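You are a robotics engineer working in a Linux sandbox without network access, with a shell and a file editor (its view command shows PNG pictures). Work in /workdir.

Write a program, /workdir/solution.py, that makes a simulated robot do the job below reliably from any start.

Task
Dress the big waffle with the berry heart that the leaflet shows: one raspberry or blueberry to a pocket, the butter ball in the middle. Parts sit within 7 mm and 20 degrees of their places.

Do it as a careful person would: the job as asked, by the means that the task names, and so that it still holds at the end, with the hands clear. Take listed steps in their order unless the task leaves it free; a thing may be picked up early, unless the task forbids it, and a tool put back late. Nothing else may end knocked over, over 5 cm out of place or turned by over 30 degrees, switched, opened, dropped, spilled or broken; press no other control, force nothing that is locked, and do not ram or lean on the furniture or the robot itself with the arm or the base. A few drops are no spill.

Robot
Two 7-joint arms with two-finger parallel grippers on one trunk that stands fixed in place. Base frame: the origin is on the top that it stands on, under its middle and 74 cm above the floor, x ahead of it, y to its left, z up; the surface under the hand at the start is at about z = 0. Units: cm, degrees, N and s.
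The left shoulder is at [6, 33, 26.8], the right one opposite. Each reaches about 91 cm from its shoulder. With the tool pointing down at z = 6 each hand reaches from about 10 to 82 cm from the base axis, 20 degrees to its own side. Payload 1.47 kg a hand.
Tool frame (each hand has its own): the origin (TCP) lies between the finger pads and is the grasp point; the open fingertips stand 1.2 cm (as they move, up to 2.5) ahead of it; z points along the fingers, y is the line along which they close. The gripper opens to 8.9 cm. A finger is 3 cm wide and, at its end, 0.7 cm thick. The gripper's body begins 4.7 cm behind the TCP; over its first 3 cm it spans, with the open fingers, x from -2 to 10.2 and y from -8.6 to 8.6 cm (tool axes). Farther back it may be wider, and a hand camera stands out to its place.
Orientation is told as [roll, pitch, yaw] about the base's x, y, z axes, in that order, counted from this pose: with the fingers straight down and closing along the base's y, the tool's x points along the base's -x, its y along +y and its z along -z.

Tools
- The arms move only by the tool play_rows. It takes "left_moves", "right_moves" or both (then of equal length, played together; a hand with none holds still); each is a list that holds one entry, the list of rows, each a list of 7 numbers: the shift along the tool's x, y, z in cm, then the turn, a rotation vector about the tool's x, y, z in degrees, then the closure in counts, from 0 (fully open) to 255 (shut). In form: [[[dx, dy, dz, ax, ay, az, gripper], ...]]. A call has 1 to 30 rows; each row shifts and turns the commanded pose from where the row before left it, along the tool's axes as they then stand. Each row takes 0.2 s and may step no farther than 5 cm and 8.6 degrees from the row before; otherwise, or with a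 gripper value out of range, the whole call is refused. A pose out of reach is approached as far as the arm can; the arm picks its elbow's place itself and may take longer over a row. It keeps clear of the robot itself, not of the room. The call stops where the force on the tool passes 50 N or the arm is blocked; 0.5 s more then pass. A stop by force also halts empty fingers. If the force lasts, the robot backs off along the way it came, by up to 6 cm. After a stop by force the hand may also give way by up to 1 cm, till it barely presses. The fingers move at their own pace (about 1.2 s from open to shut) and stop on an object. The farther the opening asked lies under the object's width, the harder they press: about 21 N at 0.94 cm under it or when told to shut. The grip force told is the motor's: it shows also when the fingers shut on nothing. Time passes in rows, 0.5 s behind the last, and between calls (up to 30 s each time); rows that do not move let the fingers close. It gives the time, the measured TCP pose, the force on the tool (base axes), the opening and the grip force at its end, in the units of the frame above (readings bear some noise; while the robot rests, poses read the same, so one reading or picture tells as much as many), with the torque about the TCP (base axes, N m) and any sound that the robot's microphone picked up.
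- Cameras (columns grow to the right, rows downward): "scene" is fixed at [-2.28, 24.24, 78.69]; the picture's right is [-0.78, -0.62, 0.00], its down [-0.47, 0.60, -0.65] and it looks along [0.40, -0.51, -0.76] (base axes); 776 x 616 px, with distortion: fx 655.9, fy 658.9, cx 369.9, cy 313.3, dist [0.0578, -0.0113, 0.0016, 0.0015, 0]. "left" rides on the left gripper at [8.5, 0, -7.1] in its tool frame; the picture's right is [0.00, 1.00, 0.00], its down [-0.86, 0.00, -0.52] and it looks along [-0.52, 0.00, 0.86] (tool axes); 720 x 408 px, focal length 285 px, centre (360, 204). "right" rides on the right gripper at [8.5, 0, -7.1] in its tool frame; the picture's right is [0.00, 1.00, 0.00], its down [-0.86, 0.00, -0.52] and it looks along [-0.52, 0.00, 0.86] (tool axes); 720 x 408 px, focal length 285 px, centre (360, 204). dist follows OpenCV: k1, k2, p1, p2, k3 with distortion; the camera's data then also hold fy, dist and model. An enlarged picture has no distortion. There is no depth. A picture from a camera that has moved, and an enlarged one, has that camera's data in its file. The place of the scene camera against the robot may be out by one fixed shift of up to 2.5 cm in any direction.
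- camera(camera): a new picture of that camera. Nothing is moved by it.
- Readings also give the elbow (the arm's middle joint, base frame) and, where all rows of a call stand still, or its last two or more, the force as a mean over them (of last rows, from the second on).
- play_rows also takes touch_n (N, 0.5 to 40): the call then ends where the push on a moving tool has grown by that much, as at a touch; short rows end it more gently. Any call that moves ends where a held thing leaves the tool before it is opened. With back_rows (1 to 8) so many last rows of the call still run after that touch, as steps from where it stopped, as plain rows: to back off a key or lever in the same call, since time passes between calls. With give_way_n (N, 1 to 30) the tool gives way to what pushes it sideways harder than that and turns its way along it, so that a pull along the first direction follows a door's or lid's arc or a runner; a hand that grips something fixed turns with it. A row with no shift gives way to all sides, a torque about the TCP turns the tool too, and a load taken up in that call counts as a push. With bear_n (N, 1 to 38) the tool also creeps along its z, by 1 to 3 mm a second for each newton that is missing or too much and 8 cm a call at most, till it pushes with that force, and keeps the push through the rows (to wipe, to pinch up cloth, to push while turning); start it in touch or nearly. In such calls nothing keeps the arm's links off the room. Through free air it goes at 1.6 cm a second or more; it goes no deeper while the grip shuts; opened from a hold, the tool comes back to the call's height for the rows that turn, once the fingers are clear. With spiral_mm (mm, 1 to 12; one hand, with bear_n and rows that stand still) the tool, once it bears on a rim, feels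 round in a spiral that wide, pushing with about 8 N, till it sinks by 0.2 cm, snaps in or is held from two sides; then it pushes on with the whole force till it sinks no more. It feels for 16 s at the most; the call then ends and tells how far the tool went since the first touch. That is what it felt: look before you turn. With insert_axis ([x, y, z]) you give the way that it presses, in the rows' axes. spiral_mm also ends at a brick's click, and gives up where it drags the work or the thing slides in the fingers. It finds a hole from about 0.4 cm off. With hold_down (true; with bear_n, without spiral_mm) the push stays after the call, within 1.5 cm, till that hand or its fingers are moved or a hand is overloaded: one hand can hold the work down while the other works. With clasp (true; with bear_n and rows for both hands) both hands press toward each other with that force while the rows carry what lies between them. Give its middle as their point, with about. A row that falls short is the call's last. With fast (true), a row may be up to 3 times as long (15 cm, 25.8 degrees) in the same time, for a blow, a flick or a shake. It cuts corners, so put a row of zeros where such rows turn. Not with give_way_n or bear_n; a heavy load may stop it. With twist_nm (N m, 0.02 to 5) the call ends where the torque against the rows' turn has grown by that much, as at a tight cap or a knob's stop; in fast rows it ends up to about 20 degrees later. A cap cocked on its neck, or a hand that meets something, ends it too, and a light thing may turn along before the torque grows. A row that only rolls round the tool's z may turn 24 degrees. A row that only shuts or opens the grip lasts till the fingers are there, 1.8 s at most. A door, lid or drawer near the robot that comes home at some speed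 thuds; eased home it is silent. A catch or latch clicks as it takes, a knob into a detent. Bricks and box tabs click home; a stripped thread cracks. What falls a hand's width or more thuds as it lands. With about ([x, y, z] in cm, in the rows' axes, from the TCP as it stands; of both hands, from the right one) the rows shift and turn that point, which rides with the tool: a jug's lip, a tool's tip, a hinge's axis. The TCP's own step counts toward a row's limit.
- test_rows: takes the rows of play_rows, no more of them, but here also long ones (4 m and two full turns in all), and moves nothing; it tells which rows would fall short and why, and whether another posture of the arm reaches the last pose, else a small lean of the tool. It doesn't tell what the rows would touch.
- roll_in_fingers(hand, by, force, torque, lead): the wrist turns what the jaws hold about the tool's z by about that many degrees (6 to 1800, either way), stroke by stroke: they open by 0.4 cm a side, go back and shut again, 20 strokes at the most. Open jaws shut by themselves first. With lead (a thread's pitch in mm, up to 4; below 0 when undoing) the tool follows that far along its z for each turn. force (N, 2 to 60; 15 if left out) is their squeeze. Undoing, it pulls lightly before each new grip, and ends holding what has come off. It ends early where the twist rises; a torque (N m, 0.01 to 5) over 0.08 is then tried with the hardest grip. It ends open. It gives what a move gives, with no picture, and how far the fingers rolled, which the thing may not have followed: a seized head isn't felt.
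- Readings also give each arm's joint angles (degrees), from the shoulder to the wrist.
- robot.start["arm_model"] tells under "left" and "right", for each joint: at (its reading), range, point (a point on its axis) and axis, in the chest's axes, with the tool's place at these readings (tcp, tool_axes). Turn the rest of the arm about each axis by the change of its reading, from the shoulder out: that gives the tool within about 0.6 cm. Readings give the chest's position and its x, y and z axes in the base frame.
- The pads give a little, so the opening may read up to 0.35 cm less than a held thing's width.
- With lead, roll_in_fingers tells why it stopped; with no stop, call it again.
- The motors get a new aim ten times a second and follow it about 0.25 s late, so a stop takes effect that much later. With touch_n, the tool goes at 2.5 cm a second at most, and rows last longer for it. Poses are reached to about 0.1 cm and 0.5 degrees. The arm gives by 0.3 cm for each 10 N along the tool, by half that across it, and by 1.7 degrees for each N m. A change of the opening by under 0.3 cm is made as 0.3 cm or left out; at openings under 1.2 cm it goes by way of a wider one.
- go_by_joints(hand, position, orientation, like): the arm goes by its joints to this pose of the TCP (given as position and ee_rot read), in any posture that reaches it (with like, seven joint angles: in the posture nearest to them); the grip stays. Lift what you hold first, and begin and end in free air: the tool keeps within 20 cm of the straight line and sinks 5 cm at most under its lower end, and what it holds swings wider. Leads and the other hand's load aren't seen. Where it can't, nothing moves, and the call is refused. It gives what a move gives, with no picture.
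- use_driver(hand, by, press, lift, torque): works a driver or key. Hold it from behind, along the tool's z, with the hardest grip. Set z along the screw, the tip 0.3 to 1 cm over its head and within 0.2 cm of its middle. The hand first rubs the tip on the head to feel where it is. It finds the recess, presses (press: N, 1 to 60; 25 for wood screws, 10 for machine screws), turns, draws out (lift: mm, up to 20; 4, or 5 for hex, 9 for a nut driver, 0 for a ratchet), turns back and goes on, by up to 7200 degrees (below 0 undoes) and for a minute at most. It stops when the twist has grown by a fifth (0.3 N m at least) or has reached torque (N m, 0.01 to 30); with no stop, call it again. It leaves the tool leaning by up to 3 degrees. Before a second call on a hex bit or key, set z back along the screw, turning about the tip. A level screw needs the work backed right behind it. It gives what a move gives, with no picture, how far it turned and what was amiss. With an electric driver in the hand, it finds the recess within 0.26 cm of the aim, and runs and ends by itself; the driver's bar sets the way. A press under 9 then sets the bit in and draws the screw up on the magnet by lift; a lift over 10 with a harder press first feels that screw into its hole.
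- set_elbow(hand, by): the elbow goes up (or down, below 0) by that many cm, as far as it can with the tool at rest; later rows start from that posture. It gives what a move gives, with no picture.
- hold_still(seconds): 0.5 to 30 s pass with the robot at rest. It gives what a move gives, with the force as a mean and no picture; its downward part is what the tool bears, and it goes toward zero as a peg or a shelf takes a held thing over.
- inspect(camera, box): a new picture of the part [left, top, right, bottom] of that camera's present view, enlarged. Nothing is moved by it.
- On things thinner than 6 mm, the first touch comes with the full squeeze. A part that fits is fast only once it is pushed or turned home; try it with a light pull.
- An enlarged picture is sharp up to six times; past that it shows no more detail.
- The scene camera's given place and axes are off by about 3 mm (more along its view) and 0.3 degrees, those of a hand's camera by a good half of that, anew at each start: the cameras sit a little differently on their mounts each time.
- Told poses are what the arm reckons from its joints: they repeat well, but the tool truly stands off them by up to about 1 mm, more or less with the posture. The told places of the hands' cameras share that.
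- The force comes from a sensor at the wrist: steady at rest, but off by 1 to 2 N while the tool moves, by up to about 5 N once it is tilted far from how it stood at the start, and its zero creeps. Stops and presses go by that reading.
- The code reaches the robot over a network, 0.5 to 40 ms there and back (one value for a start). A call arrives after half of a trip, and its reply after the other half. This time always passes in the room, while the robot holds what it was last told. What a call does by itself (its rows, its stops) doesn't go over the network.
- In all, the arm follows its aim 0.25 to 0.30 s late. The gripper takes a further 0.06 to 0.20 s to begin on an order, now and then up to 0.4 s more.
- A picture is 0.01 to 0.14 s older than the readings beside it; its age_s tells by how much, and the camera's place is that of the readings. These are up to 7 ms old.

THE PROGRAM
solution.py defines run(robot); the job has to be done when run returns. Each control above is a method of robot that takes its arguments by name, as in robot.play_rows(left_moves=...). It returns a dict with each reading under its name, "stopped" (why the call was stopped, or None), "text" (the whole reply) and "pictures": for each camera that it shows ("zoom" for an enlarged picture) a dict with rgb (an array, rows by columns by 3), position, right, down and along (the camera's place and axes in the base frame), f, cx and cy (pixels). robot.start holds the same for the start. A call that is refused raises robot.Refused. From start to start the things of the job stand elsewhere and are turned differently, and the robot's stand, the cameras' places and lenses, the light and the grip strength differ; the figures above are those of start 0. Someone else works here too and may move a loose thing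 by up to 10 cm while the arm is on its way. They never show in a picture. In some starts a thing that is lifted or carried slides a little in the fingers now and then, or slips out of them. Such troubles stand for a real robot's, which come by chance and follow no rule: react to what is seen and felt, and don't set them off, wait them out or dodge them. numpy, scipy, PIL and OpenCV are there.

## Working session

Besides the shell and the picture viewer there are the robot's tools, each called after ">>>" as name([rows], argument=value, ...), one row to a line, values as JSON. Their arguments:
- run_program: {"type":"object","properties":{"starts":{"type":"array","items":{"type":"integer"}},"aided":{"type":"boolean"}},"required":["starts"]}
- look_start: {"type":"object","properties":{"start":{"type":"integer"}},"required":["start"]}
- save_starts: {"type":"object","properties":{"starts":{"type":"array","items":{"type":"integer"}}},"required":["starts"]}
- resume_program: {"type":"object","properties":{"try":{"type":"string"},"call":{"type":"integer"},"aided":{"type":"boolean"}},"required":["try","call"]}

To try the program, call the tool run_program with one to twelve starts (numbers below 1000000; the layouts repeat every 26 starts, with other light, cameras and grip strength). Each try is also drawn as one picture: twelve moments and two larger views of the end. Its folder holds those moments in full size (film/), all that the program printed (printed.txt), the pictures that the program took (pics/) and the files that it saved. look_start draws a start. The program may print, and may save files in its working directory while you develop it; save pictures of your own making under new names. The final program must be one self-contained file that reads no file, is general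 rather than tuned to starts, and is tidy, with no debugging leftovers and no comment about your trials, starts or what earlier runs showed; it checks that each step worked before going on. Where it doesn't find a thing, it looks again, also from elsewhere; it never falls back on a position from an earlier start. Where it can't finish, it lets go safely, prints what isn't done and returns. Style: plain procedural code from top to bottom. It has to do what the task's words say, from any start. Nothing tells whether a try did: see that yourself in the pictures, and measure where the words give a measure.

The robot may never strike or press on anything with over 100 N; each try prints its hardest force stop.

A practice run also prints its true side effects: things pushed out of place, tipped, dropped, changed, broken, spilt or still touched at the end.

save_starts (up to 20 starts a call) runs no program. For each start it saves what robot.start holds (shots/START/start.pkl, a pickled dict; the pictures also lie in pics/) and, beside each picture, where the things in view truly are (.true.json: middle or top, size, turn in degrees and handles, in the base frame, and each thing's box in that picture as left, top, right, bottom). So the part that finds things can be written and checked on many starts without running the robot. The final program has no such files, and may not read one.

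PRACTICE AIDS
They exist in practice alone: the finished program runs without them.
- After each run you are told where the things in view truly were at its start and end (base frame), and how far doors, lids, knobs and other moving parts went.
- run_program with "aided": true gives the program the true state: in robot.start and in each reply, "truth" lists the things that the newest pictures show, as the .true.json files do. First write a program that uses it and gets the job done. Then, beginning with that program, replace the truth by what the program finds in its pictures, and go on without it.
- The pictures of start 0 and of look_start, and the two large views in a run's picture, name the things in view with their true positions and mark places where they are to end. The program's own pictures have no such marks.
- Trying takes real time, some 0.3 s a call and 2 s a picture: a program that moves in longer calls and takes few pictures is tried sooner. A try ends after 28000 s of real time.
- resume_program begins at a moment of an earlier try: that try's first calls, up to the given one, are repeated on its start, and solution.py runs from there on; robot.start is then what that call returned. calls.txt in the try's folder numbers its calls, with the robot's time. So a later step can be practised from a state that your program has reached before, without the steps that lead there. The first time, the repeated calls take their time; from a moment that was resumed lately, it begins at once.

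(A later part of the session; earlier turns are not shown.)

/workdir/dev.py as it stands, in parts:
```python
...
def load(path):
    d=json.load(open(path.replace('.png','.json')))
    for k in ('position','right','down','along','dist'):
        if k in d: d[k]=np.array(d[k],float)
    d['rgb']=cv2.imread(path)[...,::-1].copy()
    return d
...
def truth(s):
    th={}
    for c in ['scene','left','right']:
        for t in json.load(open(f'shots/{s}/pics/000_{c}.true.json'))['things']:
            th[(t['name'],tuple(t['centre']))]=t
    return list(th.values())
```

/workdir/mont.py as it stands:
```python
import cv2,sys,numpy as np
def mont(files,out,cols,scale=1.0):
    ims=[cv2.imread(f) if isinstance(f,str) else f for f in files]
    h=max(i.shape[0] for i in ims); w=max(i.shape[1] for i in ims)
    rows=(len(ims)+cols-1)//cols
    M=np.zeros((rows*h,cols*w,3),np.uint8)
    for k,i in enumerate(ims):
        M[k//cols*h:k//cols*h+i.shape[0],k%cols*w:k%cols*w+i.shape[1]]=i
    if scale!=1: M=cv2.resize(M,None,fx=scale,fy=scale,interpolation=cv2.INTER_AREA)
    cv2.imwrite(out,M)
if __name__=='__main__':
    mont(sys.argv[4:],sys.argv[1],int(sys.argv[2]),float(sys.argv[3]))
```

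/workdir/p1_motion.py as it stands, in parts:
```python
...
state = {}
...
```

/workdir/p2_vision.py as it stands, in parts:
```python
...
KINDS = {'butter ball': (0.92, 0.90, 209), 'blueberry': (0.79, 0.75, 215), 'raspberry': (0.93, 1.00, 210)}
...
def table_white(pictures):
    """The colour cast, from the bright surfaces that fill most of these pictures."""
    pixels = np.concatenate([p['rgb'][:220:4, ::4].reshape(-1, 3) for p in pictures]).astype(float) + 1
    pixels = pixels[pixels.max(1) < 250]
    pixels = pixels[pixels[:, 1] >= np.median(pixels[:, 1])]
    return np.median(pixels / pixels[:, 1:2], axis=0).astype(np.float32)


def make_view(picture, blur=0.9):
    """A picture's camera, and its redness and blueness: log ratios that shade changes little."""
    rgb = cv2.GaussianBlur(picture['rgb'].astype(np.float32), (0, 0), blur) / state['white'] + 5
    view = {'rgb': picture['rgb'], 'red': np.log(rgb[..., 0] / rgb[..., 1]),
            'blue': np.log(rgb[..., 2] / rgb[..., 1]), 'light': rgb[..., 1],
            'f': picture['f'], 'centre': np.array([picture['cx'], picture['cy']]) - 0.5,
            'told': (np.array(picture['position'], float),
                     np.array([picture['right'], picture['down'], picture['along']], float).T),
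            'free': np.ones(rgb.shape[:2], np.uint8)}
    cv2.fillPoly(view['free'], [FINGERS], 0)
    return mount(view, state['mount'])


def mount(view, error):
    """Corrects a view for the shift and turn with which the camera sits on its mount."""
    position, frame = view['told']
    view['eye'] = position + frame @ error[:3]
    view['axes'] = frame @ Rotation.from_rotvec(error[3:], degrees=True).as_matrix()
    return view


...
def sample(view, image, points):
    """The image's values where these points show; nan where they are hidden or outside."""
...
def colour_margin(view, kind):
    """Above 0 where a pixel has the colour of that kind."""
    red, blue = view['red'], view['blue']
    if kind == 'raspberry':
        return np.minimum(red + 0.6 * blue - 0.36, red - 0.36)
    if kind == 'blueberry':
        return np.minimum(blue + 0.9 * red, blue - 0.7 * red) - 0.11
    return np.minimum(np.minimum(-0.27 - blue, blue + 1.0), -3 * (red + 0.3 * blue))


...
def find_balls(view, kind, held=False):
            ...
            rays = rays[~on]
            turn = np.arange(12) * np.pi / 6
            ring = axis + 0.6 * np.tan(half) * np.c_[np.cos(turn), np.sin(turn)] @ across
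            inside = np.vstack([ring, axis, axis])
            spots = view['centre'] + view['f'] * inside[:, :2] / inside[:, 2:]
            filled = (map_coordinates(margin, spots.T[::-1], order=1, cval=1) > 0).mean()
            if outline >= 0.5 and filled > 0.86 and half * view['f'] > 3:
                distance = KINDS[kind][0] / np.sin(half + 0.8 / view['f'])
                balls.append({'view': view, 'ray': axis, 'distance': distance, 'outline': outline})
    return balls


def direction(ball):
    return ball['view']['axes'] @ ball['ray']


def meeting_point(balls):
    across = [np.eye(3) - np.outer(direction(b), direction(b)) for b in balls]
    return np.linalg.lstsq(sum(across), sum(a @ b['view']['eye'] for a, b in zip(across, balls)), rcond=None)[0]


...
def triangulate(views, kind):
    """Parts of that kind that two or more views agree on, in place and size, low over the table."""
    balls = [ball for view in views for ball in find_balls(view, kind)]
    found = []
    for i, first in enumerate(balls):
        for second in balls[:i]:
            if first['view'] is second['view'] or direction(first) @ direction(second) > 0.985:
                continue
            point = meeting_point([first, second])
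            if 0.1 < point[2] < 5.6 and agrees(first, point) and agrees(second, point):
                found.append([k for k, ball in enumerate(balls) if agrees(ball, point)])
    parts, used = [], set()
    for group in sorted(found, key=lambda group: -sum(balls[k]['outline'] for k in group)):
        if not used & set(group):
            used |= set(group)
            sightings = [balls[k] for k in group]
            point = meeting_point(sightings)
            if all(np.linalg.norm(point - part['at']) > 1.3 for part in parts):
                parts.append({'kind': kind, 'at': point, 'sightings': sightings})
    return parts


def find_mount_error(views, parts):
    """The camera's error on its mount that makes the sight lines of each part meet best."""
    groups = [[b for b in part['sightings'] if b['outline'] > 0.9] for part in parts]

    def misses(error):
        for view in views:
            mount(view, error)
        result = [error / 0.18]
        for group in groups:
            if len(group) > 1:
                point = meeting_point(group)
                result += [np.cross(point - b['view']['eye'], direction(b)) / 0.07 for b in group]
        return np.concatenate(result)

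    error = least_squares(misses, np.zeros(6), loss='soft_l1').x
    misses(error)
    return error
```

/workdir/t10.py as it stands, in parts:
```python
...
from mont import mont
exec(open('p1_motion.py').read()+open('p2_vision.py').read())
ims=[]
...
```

View /workdir/v/s.png

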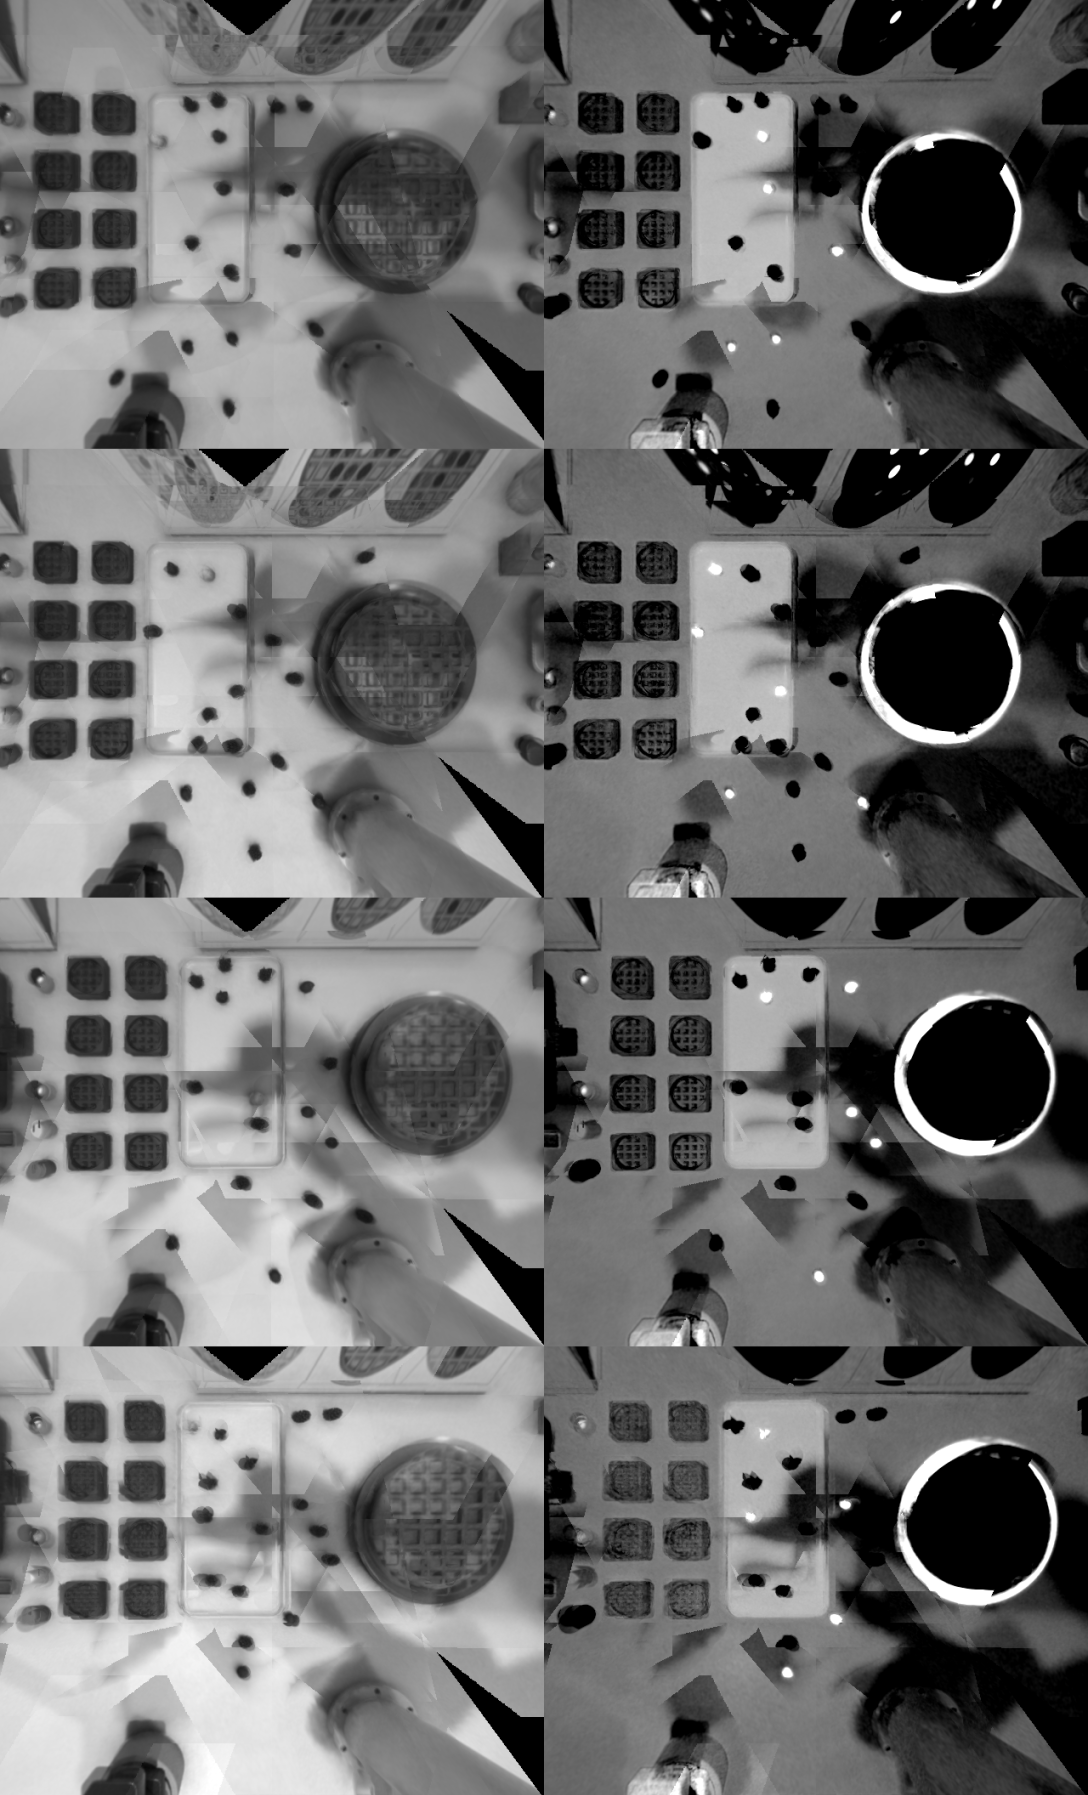

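```bash
cd /workdir && python3 - <<'EOF'
s=open('p2_vision.py').read()
s=s.replace('''    """The colour cast, from the bright surfaces that fill most of these pictures."""
''','''    """The colour of the lit table, from the bright surfaces that fill most of these pictures."""
''').replace('''    return np.median(pixels / pixels[:, 1:2], axis=0).astype(np.float32)
''','''    return (np.median(pixels / pixels[:, 1:2], axis=0) * np.median(pixels[:, 1])).astype(np.float32)
''').replace("/ state['white'] + 5","/ state['white'] + 0.025")
s=s.replace('''        return np.minimum(blue + 0.9 * red, blue - 0.7 * red) - 0.11
''','''        gloom = np.clip(np.log(0.3 / view['light']), 0, 0.9)
        return np.minimum(blue + 0.9 * red, blue - 0.7 * red) - 0.11 + 0.17 * gloom
''')
s=s.replace('''                balls.append({'view': view, 'ray': axis, 'distance': distance, 'outline': outline})
''','''                tint = map_coordinates(view['blue'] - view['red'], spots.T[::-1], order=1, mode='nearest')
                balls.append({'view': view, 'ray': axis, 'distance': distance, 'outline': outline,
                              'vivid': abs(tint.mean()) > 0.17})
''')
s=s.replace('''            if all(np.linalg.norm(point - part['at']) > 1.3 for part in parts):
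''','''            new = all(np.linalg.norm(point - part['at']) > 1.3 for part in parts)
            if new and any(ball['vivid'] for ball in sightings):
''')
s=s[:s.index('def find_mount_error')]
s+='''def likeness(view, kind):
    return np.clip(colour_margin(view, kind) / (0.2 if kind == 'raspberry' else 0.1), -1, 1)


def best_fit(view, kind, places, held=False):
    """The place at which a part's outline fits the picture best, and how well (1 is clean)."""
    way = places - view['eye']
    first = np.cross(way, view['axes'][:, 1])
    second = np.cross(way, first)
    first, second = (v / np.linalg.norm(v, axis=1, keepdims=True) for v in (first, second))
    turn = np.arange(20)[:, None, None] * np.pi / 10
    spokes = KINDS[kind][0] * (np.cos(turn) * first + np.sin(turn) * second)
    rings = places + np.multiply.outer([0.5, 0.78, 0.92, 1.08, 1.22], spokes)
    values = sample(dict(view, free=view['free'] | held), likeness(view, kind), rings)
    scores = np.array([1, 1, 1, -1.5, -1.5]) @ np.nan_to_num(values).mean(1) / 6
    return places[scores.argmax()], scores.max()


def flat_grid(centre, reach, step):
    offsets = np.arange(-reach, reach + step / 2, step)
    return centre + np.array([(x, y, 0) for x in offsets for y in offsets])


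def pinpoint(view, kind, guess, reach=0.9):
    """Where, at the guessed height, a part shows near the guess; None if it doesn't."""
    place, _ = best_fit(view, kind, flat_grid(guess, reach, 0.1))
    place, score = best_fit(view, kind, flat_grid(place, 0.1, 0.025))
    return place if score > 0.3 else None


# ---------------------------------------------------------------- seeing the table
CELL = 0.2
MAP = np.stack(np.meshgrid(np.arange(-6, 68, CELL), np.arange(-66, 32, CELL), indexing='ij'), -1)
WAFFLE_RADIUS, WAFFLE_TOP, POCKET_FLOOR, PITCH = 9.5, 3.2, 2.4, 2.7
PLATE_RADIUS, PLATE_FLOOR, PLATE_RIM = 12.0, 0.6, 1.6
TRAY_HALF, TRAY_CORNER, TRAY_FLOOR, TRAY_RIM = np.array([15.5, 7.5]), 2.0, 0.4, 1.1
LEAFLET_HALF, LEAFLET_SLOPE = 21.0, 0.4


def at_height(xy, z):
    return np.concatenate([xy, np.broadcast_to(z, np.shape(xy)[:-1])[..., None]], -1)


def to_local(place, xy):
    """Table coordinates in the axes of a thing that stands at place = (x, y, degrees)."""
    cos, sin = np.cos(np.radians(place[2])), np.sin(np.radians(place[2]))
    return (np.asarray(xy)[..., :2] - place[:2]) @ np.array([[cos, -sin], [sin, cos]])


def to_table(place, uv):
    return to_local(np.array([0, 0, -place[2]]), uv) + place[:2]


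def from_above(views, feature, z):
    return np.array([sample(view, feature(view), at_height(MAP, z)) for view in views])


def mean_seen(values):
    return np.nansum(values, 0) / np.maximum(np.isfinite(values).sum(0), 1)


def match(image, template, reach, angles, allowed=True):
    """The place (x, y, degrees) at which the template fits the map best, and the score."""
    offsets = np.arange(-round(reach / CELL), round(reach / CELL) + 1) * CELL
    patch = np.stack(np.meshgrid(offsets, offsets, indexing='ij'), -1)
    best = None, -np.inf
    for angle in angles:
        kernel = template(to_local(np.array([0, 0, angle]), patch)).astype(np.float32)
        scores = cv2.filter2D(np.nan_to_num(image).astype(np.float32), -1, kernel / np.abs(kernel).sum(),
                              borderType=cv2.BORDER_CONSTANT)
        scores = np.where(allowed, scores, -np.inf)
        if scores.max() > best[1]:
            best = np.array([*MAP.reshape(-1, 2)[scores.argmax()], angle]), scores.max()
    return best


def outside_tray(uv):
    """The distance from the tray's outline; below 0 inside it."""
    beyond = np.abs(uv) - TRAY_HALF + TRAY_CORNER
    return np.linalg.norm(np.maximum(beyond, 0), axis=-1) + np.minimum(beyond.max(-1), 0) - TRAY_CORNER


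def find_tray(views):
    """The tray is a cooler white than the table."""
    def template(uv):
        distance = outside_tray(uv)
        return np.where(np.abs(distance) < 1.2, -np.tanh(distance / 0.1), 0)

    cool = np.fmax.reduce(from_above(views, lambda v: v['blue'] - v['red'], TRAY_RIM - 0.2))
    cool = np.clip(cool - 0.05, -0.05, 0.05) / 0.05
    place, _ = match(cool, template, 19, range(-90, 90, 4))
    place, score = match(cool, template, 19, place[2] + np.arange(-3, 3.1, 0.75))
    return place if score > 0.3 else None


def find_leaflet(views, waffle):
    """The leaflet's foot shows as a long, thin, dark line behind the waffle."""
    def dark_line(light):
        return np.clip(np.minimum(np.roll(light, 3, 0), np.roll(light, -3, 0)) / light - 1, 0, 0.15) / 0.15

    lines = mean_seen(np.array([dark_line(m) for m in from_above(views, lambda v: v['light'], 0.1)]))
    behind = (MAP[..., 0] > waffle[0] + PLATE_RADIUS) & (np.abs(MAP[..., 1] - waffle[1]) < 28)
    return match(lines, lambda uv: (np.abs(uv[..., 0]) < 0.25) & (np.abs(uv[..., 1]) < LEAFLET_HALF), 22,
                 np.arange(-12, 12.1, 1), behind)[0]


def part_coloured(view):
    return np.maximum.reduce([colour_margin(view, kind) for kind in KINDS]) > 0


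def find_waffle(views):
    """A golden disc in a blue ring, then the grid of its pockets."""
    def golden_or_blue(view):
        return 1.0 * ((view['blue'] < -0.4) | part_coloured(view)) - 1.0 * (view['red'] < -0.17)

    def template(uv):
        radius = np.linalg.norm(uv, axis=-1)
        return 1.0 * (radius < WAFFLE_RADIUS - 0.4) - 2.5 * (np.abs(radius - WAFFLE_RADIUS - 1.3) < 0.8)

    place, score = match(mean_seen(from_above(views, golden_or_blue, 2.2)), template, 13, [0])
    if score < 0.4:
        return None
    nearest = sorted(views, key=lambda view: -np.isfinite(pocket_pattern(view, place)[1]).sum()
                     / np.linalg.norm(view['eye'][:2] - place[:2] + 1e-6).clip(12))
    return fit_pockets(nearest[0], place, range(-45, 45, 2))


def pocket_pattern(view, place):
    """Points on the waffle's top and how much paler than the ridges they look."""
    grid = flat_grid(at_height(place[:2], WAFFLE_TOP), 8.4, 0.12).reshape(141, 141, 3)
    covered = cv2.dilate(cv2.morphologyEx(part_coloured(view).astype(np.uint8), cv2.MORPH_OPEN, np.ones((5, 5))),
                         np.ones((7, 7)))
    red = sample(view, np.where((covered > 0) | (view['blue'] > -0.3), np.nan, view['red']), grid)
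    red[np.linalg.norm(grid[..., :2] - place[:2], axis=-1) > 8.4] = np.nan
    weight, total = (cv2.GaussianBlur(a, (0, 0), 14) for a in (np.isfinite(red) * 1.0, np.nan_to_num(red)))
    return grid, total / np.maximum(weight, 1e-6) - red


def fit_pockets(view, guess, angles):
    """The waffle's middle pocket and its grid's turn, within half a pocket of the guess."""
    grid, pale = pocket_pattern(view, guess)
    top, pale = grid[np.isfinite(pale)], pale[np.isfinite(pale)]
    if len(top) < 3000:
        return None
    floor = top + (top - view['eye']) * (WAFFLE_TOP - POCKET_FLOOR) / (view['eye'][2] - WAFFLE_TOP)

    def waves(angle):
        return pale @ np.exp(2j * np.pi * to_local(np.array([*guess[:2], angle]), (top + floor) / 2) / PITCH)

    def misfit(place):
        pocket = np.rint(to_local(place, top) / PITCH) * PITCH
        inside = np.minimum(1.06 - np.abs(to_local(place, top) - pocket), 0.88 - np.abs(to_local(place, floor) - pocket))
        return -np.corrcoef(np.tanh(inside.min(1) / 0.12), pale)[0, 1]

    angle = max(angles, key=lambda angle: np.abs(waves(angle)).sum())
    start = np.array([*to_table(np.array([*guess[:2], angle]), np.angle(waves(angle)) * PITCH / 2 / np.pi), angle])
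    result = minimize(misfit, start, method='Nelder-Mead', options={
        'initial_simplex': start + np.vstack([np.zeros(3), np.diag([0.15, 0.15, 1.0])]), 'xatol': 0.01, 'fatol': 1e-3})
    state['fit'] = -result.fun
    return result.x if result.fun < -0.5 else None
'''
open('p2_vision.py','w').write(s)
EOF
cat > t7.py <<'EOF'
import pickle,glob,time,sys
from dev import load
exec(open('p1_motion.py').read()+open('p2_vision.py').read())
np.set_printoptions(suppress=True,linewidth=200,precision=2)
for d in sorted(glob.glob('runs/01[45]*')):
    T=[t for t in pickle.load(open(d+'/truth.pkl','rb')) if t['name'] in KINDS]
    pics=[load(f) for f in sorted(glob.glob(d+'/pics/*_right.png'))[1:]]
    t0=time.time()
    state.update(white=table_white(pics),mount=np.zeros(6))
    views=[make_view(p) for p in pics]
    parts=[p for k in KINDS for p in triangulate(views,k)]
    for p in parts:
        t=min(T,key=lambda t:np.linalg.norm(t['centre']-p['at']))
        if np.linalg.norm(t['centre']-p['at'])>1 or t['name']!=p['kind']: print('  FALSE',p['kind'],p['at'],len(p['sightings']))
    t1=time.time(); w=find_waffle(views); t2=time.time(); tr=find_tray(views); t3=time.time(); lf=find_leaflet(views,w); t4=time.time()
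    print(d,len(parts),'waffle',w,round(state['fit'],2),'tray',tr,'leaflet',lf,np.diff([t0,t1,t2,t3,t4]))
    for v in views:
        r=fit_pockets(v,w,[w[2]])
        if r is not None: print('     ',r,round(state['fit'],2),end='')
    print()
EOF
python3 t7.py
```

```text
runs/014_start37 13 waffle [ 30.91 -35.86   0.09] 0.87 tray [32.8 -6.8  0.5] leaflet [ 50.  -22.8   0. ] [0.17 0.34 0.64 0.29]
      [ 30.91 -35.86   0.08] 0.88      [ 30.93 -35.91   0.22] 0.84      [ 30.62 -35.85  -0.03] 0.82      [ 30.69 -35.71   0.11] 0.78
  FALSE raspberry [10.29  8.72  1.63] 2
runs/014_start43 14 waffle [ 35.86 -20.98  -0.06] 0.9 tray [37.6  7.8 -0.5] leaflet [55.  -8.4  0. ] [0.14 0.31 0.62 0.29]
      [ 35.61 -21.23   0.05] 0.86      [ 35.63 -21.18   0.35] 0.82      [ 35.67 -21.21   0.11] 0.78      [ 35.79 -20.81   0.1 ] 0.82      [ 35.74 -20.92   0.06] 0.88      [ 35.86 -20.98  -0.07] 0.89
runs/015_start27 14 waffle [ 31.04 -36.11   0.19] 0.88 tray [32.8 -7.2  0.5] leaflet [ 50.4 -23.4   1. ] [0.28 0.37 0.67 0.32]
      [ 31.04 -36.11   0.21] 0.89      [ 31.11 -36.01   0.26] 0.84      [ 30.92 -35.9    0.18] 0.76      [ 30.84 -36.08  -0.04] 0.82
runs/015_start32 16 waffle [ 31.04 -41.15   0.31] 0.85 tray [ 32.8 -12.    0.5] leaflet [ 50. -28.   0.] [0.32 0.36 0.64 0.31]
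      [ 31.04 -41.16   0.31] 0.86      [ 31.   -41.06   0.28] 0.81      [ 30.91 -41.06  -0.  ] 0.82
runs/015_start34 16 waffle [ 30.64 -36.14   0.06] 0.87 tray [32.6  -7.2   0.25] leaflet [ 49.6 -23.2   0. ] [0.29 0.35 0.64 0.31]
      [ 30.64 -36.14   0.07] 0.89      [ 30.7  -36.12   0.25] 0.83      [ 30.58 -35.63   0.16] 0.78      [ 30.58 -35.68  -0.24] 0.79
runs/015_start36 16 waffle [ 35.84 -40.89  -0.21] 0.87 tray [ 37.8 -12.    0.5] leaflet [ 55.  -28.2   0. ] [0.29 0.35 0.61 0.32]
      [ 36.06 -40.99   0.42] 0.89      [ 36.   -40.91  -0.35] 0.8      [ 35.84 -40.89  -0.23] 0.87
runs/015_start40 15 waffle [ 35.86 -40.89   0.07] 0.87 tray [ 37.8 -12.    0.5] leaflet [ 55. -28.   1.] [0.24 0.36 0.62 0.31]
      [ 35.8  -40.76   0.81] 0.88      [ 35.91 -40.73  -0.13] 0.8      [ 35.86 -40.88   0.06] 0.86
runs/015_start44 16 waffle [ 36.03 -21.07   0.25] 0.82 tray [37.6  7.8 -0.5] leaflet [54.8 -8.   0. ] [0.22 0.32 0.61 0.31]
      [ 35.95 -21.21   0.12] 0.87      [ 36.03 -21.07   0.23] 0.82      [ 36.06 -20.99   0.04] 0.79      [ 35.59 -21.03  -0.65] 0.83      [ 35.77 -21.13   0.1 ] 0.84      [ 35.64 -21.12   0.16] 0.86      [ 35.63 -21.08  -0.06] 0.88      [ 35.73 -21.27   0.06] 0.81
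runs/015_start46 16 waffle [ 36.02 -40.89  -0.03] 0.87 tray [ 38.2 -11.8   0.5] leaflet [ 55.6 -28.    1. ] [0.26 0.36 0.61 0.31]
      [ 35.98 -41.1    0.53] 0.84      [ 36.09 -41.7   -0.39] 0.77      [ 36.02 -40.89  -0.03] 0.87
runs/015_start51 15 waffle [ 35.6  -31.33  -0.47] 0.83 tray [37.8 -2.4 -0.5] leaflet [ 56.  -22.2   0. ] [0.22 0.34 0.61 0.31]
      [ 35.95 -31.1   -0.26] 0.89      [ 36.   -31.52  -0.3 ] 0.79      [ 36.06 -31.85  -0.12] 0.72      [ 35.56 -31.6   -0.1 ] 0.79      [ 35.6  -31.33  -0.46] 0.83
```

```bash
cd /workdir && cat >> p2_vision.py <<'EOF'


def ground_height(world, xy):
    """The height of the table, the tray's floor or the plate at that spot."""
    radius = np.linalg.norm(xy[:2] - world['waffle'][:2])
    if radius < PLATE_RADIUS:
        return np.interp(radius, [WAFFLE_RADIUS, PLATE_RADIUS], [PLATE_FLOOR, PLATE_RIM])
    on_tray = world['tray'] is not None and outside_tray(to_local(world['tray'], xy)) < 0
    return TRAY_FLOOR if on_tray else 0.0


def standing_height(world, part):
    return ground_height(world, part['at']) + KINDS[part['kind']][1]


def find_mount_error(world, views):
    """The camera's error on its mount with which the sight lines of the standing parts meet best."""
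    groups = [([b for b in part['sightings'] if b['outline'] > 0.9], standing_height(world, part))
              for part in world['parts']]

    def misses(error):
        for view in views:
            mount(view, error)
        result = [error / 0.18]
        for balls, height in groups:
            if len(balls) > 1:
                spots = np.array([b['view']['eye'][:2] + direction(b)[:2] / direction(b)[2]
                                  * (height - b['view']['eye'][2]) for b in balls])
                weights = np.array([[direction(b)[2] ** 2] for b in balls])
                result.append(((spots - (spots * weights).sum(0) / weights.sum()) * weights).ravel() / 0.06)
        return np.concatenate(result)

    error = least_squares(misses, np.zeros(6), loss='soft_l1').x
    misses(error)
    return error
EOF
sed -i 's/np.minimum(1.06 - np.abs(to_local(place, top) - pocket), 0.88 - np.abs/np.minimum(PA[0] - np.abs(to_local(place, top) - pocket), PA[1] - np.abs/' p2_vision.py
cat > t7.py <<'EOF'
import pickle,glob,time,sys
from dev import load
exec(open('p1_motion.py').read()+open('p2_vision.py').read())
np.set_printoptions(suppress=True,linewidth=200,precision=2)
PA=[1.06,0.88]
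data=[]
for d in sorted(glob.glob('runs/015*')):
    T=[t for t in pickle.load(open(d+'/truth.pkl','rb')) if t['name'] in KINDS]
    pics=[load(f) for f in sorted(glob.glob(d+'/pics/*_right.png'))[1:]]
    state.update(white=table_white(pics),mount=np.zeros(6))
    views=[make_view(p) for p in pics]
    world=dict(parts=[p for k in KINDS for p in triangulate(views,k)],waffle=find_waffle(views),tray=find_tray(views))
    err=find_mount_error(world,views)
    E=[]
    for p in world['parts']:
        t=min(T,key=lambda t:np.linalg.norm(t['centre']-p['at']))
        c=np.array(t['centre']); c[2]=t['foot_top_z'][0]+KINDS[t['name']][1]
        E.append(meeting_point(p['sightings'])-c)
    off=np.mean(E,0)
    print(d,err,off,np.std(E,0))
    w=world['waffle']
    for v in views:
        r=fit_pockets(v,w,[w[2]])
        if r is not None:
            print('   ',r-[off[0],off[1],0],round(state['fit'],2),'eye',v['eye']-[w[0],w[1],0])
            if np.linalg.norm(v['eye'][:2]-w[:2])<16: data.append((v,w,off))
pickle.dump(data,open('wdata.pkl','wb'))
EOF
python3 t7.py
```

```text
runs/015_start27 [-0.04  0.01 -0.29  0.17  0.    0.04] [ 0.04 -0.15 -0.02] [0.05 0.03 0.05]
    [ 30.89 -35.97   0.16] 0.89 eye [-6.81 -2.06 26.35]
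    [ 30.92 -36.1    0.27] 0.84 eye [-5.77 20.   25.68]
    [ 30.87 -36.03   0.01] 0.76 eye [11.84 39.99 32.24]
    [ 30.85 -36.02  -0.09] 0.83 eye [ 9.84 12.16 32.41]
runs/015_start32 [ 0.05 -0.03 -0.03 -0.   -0.07 -0.13] [ 0.06 -0.07  0.02] [0.03 0.03 0.09]
    [ 30.96 -41.07   0.43] 0.86 eye [-6.66  2.96 25.99]
    [ 30.96 -41.04   0.33] 0.8 eye [-5.69 25.06 25.36]
    [ 30.91 -41.01   0.16] 0.82 eye [ 9.67 16.87 32.08]
runs/015_start34 [ 0.17 -0.02 -0.12  0.03  0.05 -0.09] [-0.27  0.02  0.01] [0.03 0.03 0.06]
    [ 30.86 -35.97   0.19] 0.89 eye [-6.68 -1.58 26.1 ]
    [ 30.94 -36.04   0.37] 0.82 eye [-5.51 20.31 25.57]
    [ 30.92 -36.01   0.23] 0.78 eye [11.89 39.95 32.15]
    [ 30.9  -35.96  -0.1 ] 0.81 eye [10.03 12.1  32.07]
runs/015_start36 [ 0.05 -0.05 -0.14  0.01  0.02 -0.23] [ 0.08  0.03 -0.  ] [0.02 0.03 0.05]
    [ 35.94 -40.97   0.66] 0.89 eye [-11.45   2.77  26.1 ]
    [ 35.97 -41.03  -0.16] 0.8 eye [-10.59  24.97  25.44]
    [ 35.88 -41.04   0.03] 0.87 eye [ 5.09 16.9  32.21]
runs/015_start40 [-0.08  0.09 -0.13  0.09  0.01  0.15] [-0.07  0.09 -0.01] [0.04 0.02 0.06]
    [ 35.91 -40.95   0.61] 0.88 eye [-11.68   2.88  26.08]
    [ 35.96 -41.01  -0.22] 0.8 eye [-10.54  24.95  25.51]
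    [ 35.84 -40.99  -0.1 ] 0.87 eye [ 4.89 17.08 32.05]
runs/015_start44 [-0.1  -0.1  -0.15  0.01  0.03  0.01] [-0.01 -0.19 -0.01] [0.04 0.04 0.08]
    [ 35.86 -21.02   0.06] 0.87 eye [-11.92 -17.25  26.2 ]
    [ 35.91 -20.99   0.21] 0.82 eye [-10.68   4.87  25.48]
    [ 35.94 -20.97   0.02] 0.79 eye [-10.84  24.81  25.41]
    [ 35.74 -21.01  -0.67] 0.84 eye [-11.89  10.    29.15]
    [ 35.87 -20.99   0.11] 0.85 eye [ 6.82 24.96 32.22]
    [ 35.81 -20.93   0.24] 0.86 eye [-1.35 26.96 29.73]
    [ 35.83 -20.94  -0.1 ] 0.87 eye [-8.34 -3.57 27.82]
    [ 35.86 -20.99   0.11] 0.82 eye [ 4.84 -3.11 32.06]
runs/015_start46 [0.07 0.02 0.45 0.02 0.3  0.13] [0.12 0.1  0.  ] [0.02 0.02 0.03]
    [ 35.88 -40.94   0.5 ] 0.87 eye [-11.45   3.1   25.61]
    [ 35.93 -41.03  -0.26] 0.81 eye [-10.34  25.1   24.93]
    [ 35.83 -41.01  -0.12] 0.88 eye [ 4.71 16.82 31.56]
runs/015_start51 [ 0.01 -0.14  0.26  0.02  0.01 -0.13] [-0.02 -0.29  0.01] [0.05 0.04 0.05]
    [ 35.79 -30.9   -0.17] 0.9 eye [-11.32  -6.88  25.83]
    [ 35.9  -31.02  -0.15] 0.78 eye [-10.31  15.26  24.98]
    [ 35.97 -31.17  -0.23] 0.7 eye [-10.19  35.21  25.15]
    [ 35.83 -31.01  -0.08] 0.79 eye [ 7.15 35.24 31.83]
    [ 35.76 -31.    -0.3 ] 0.84 eye [ 5.26  7.05 31.81]
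```

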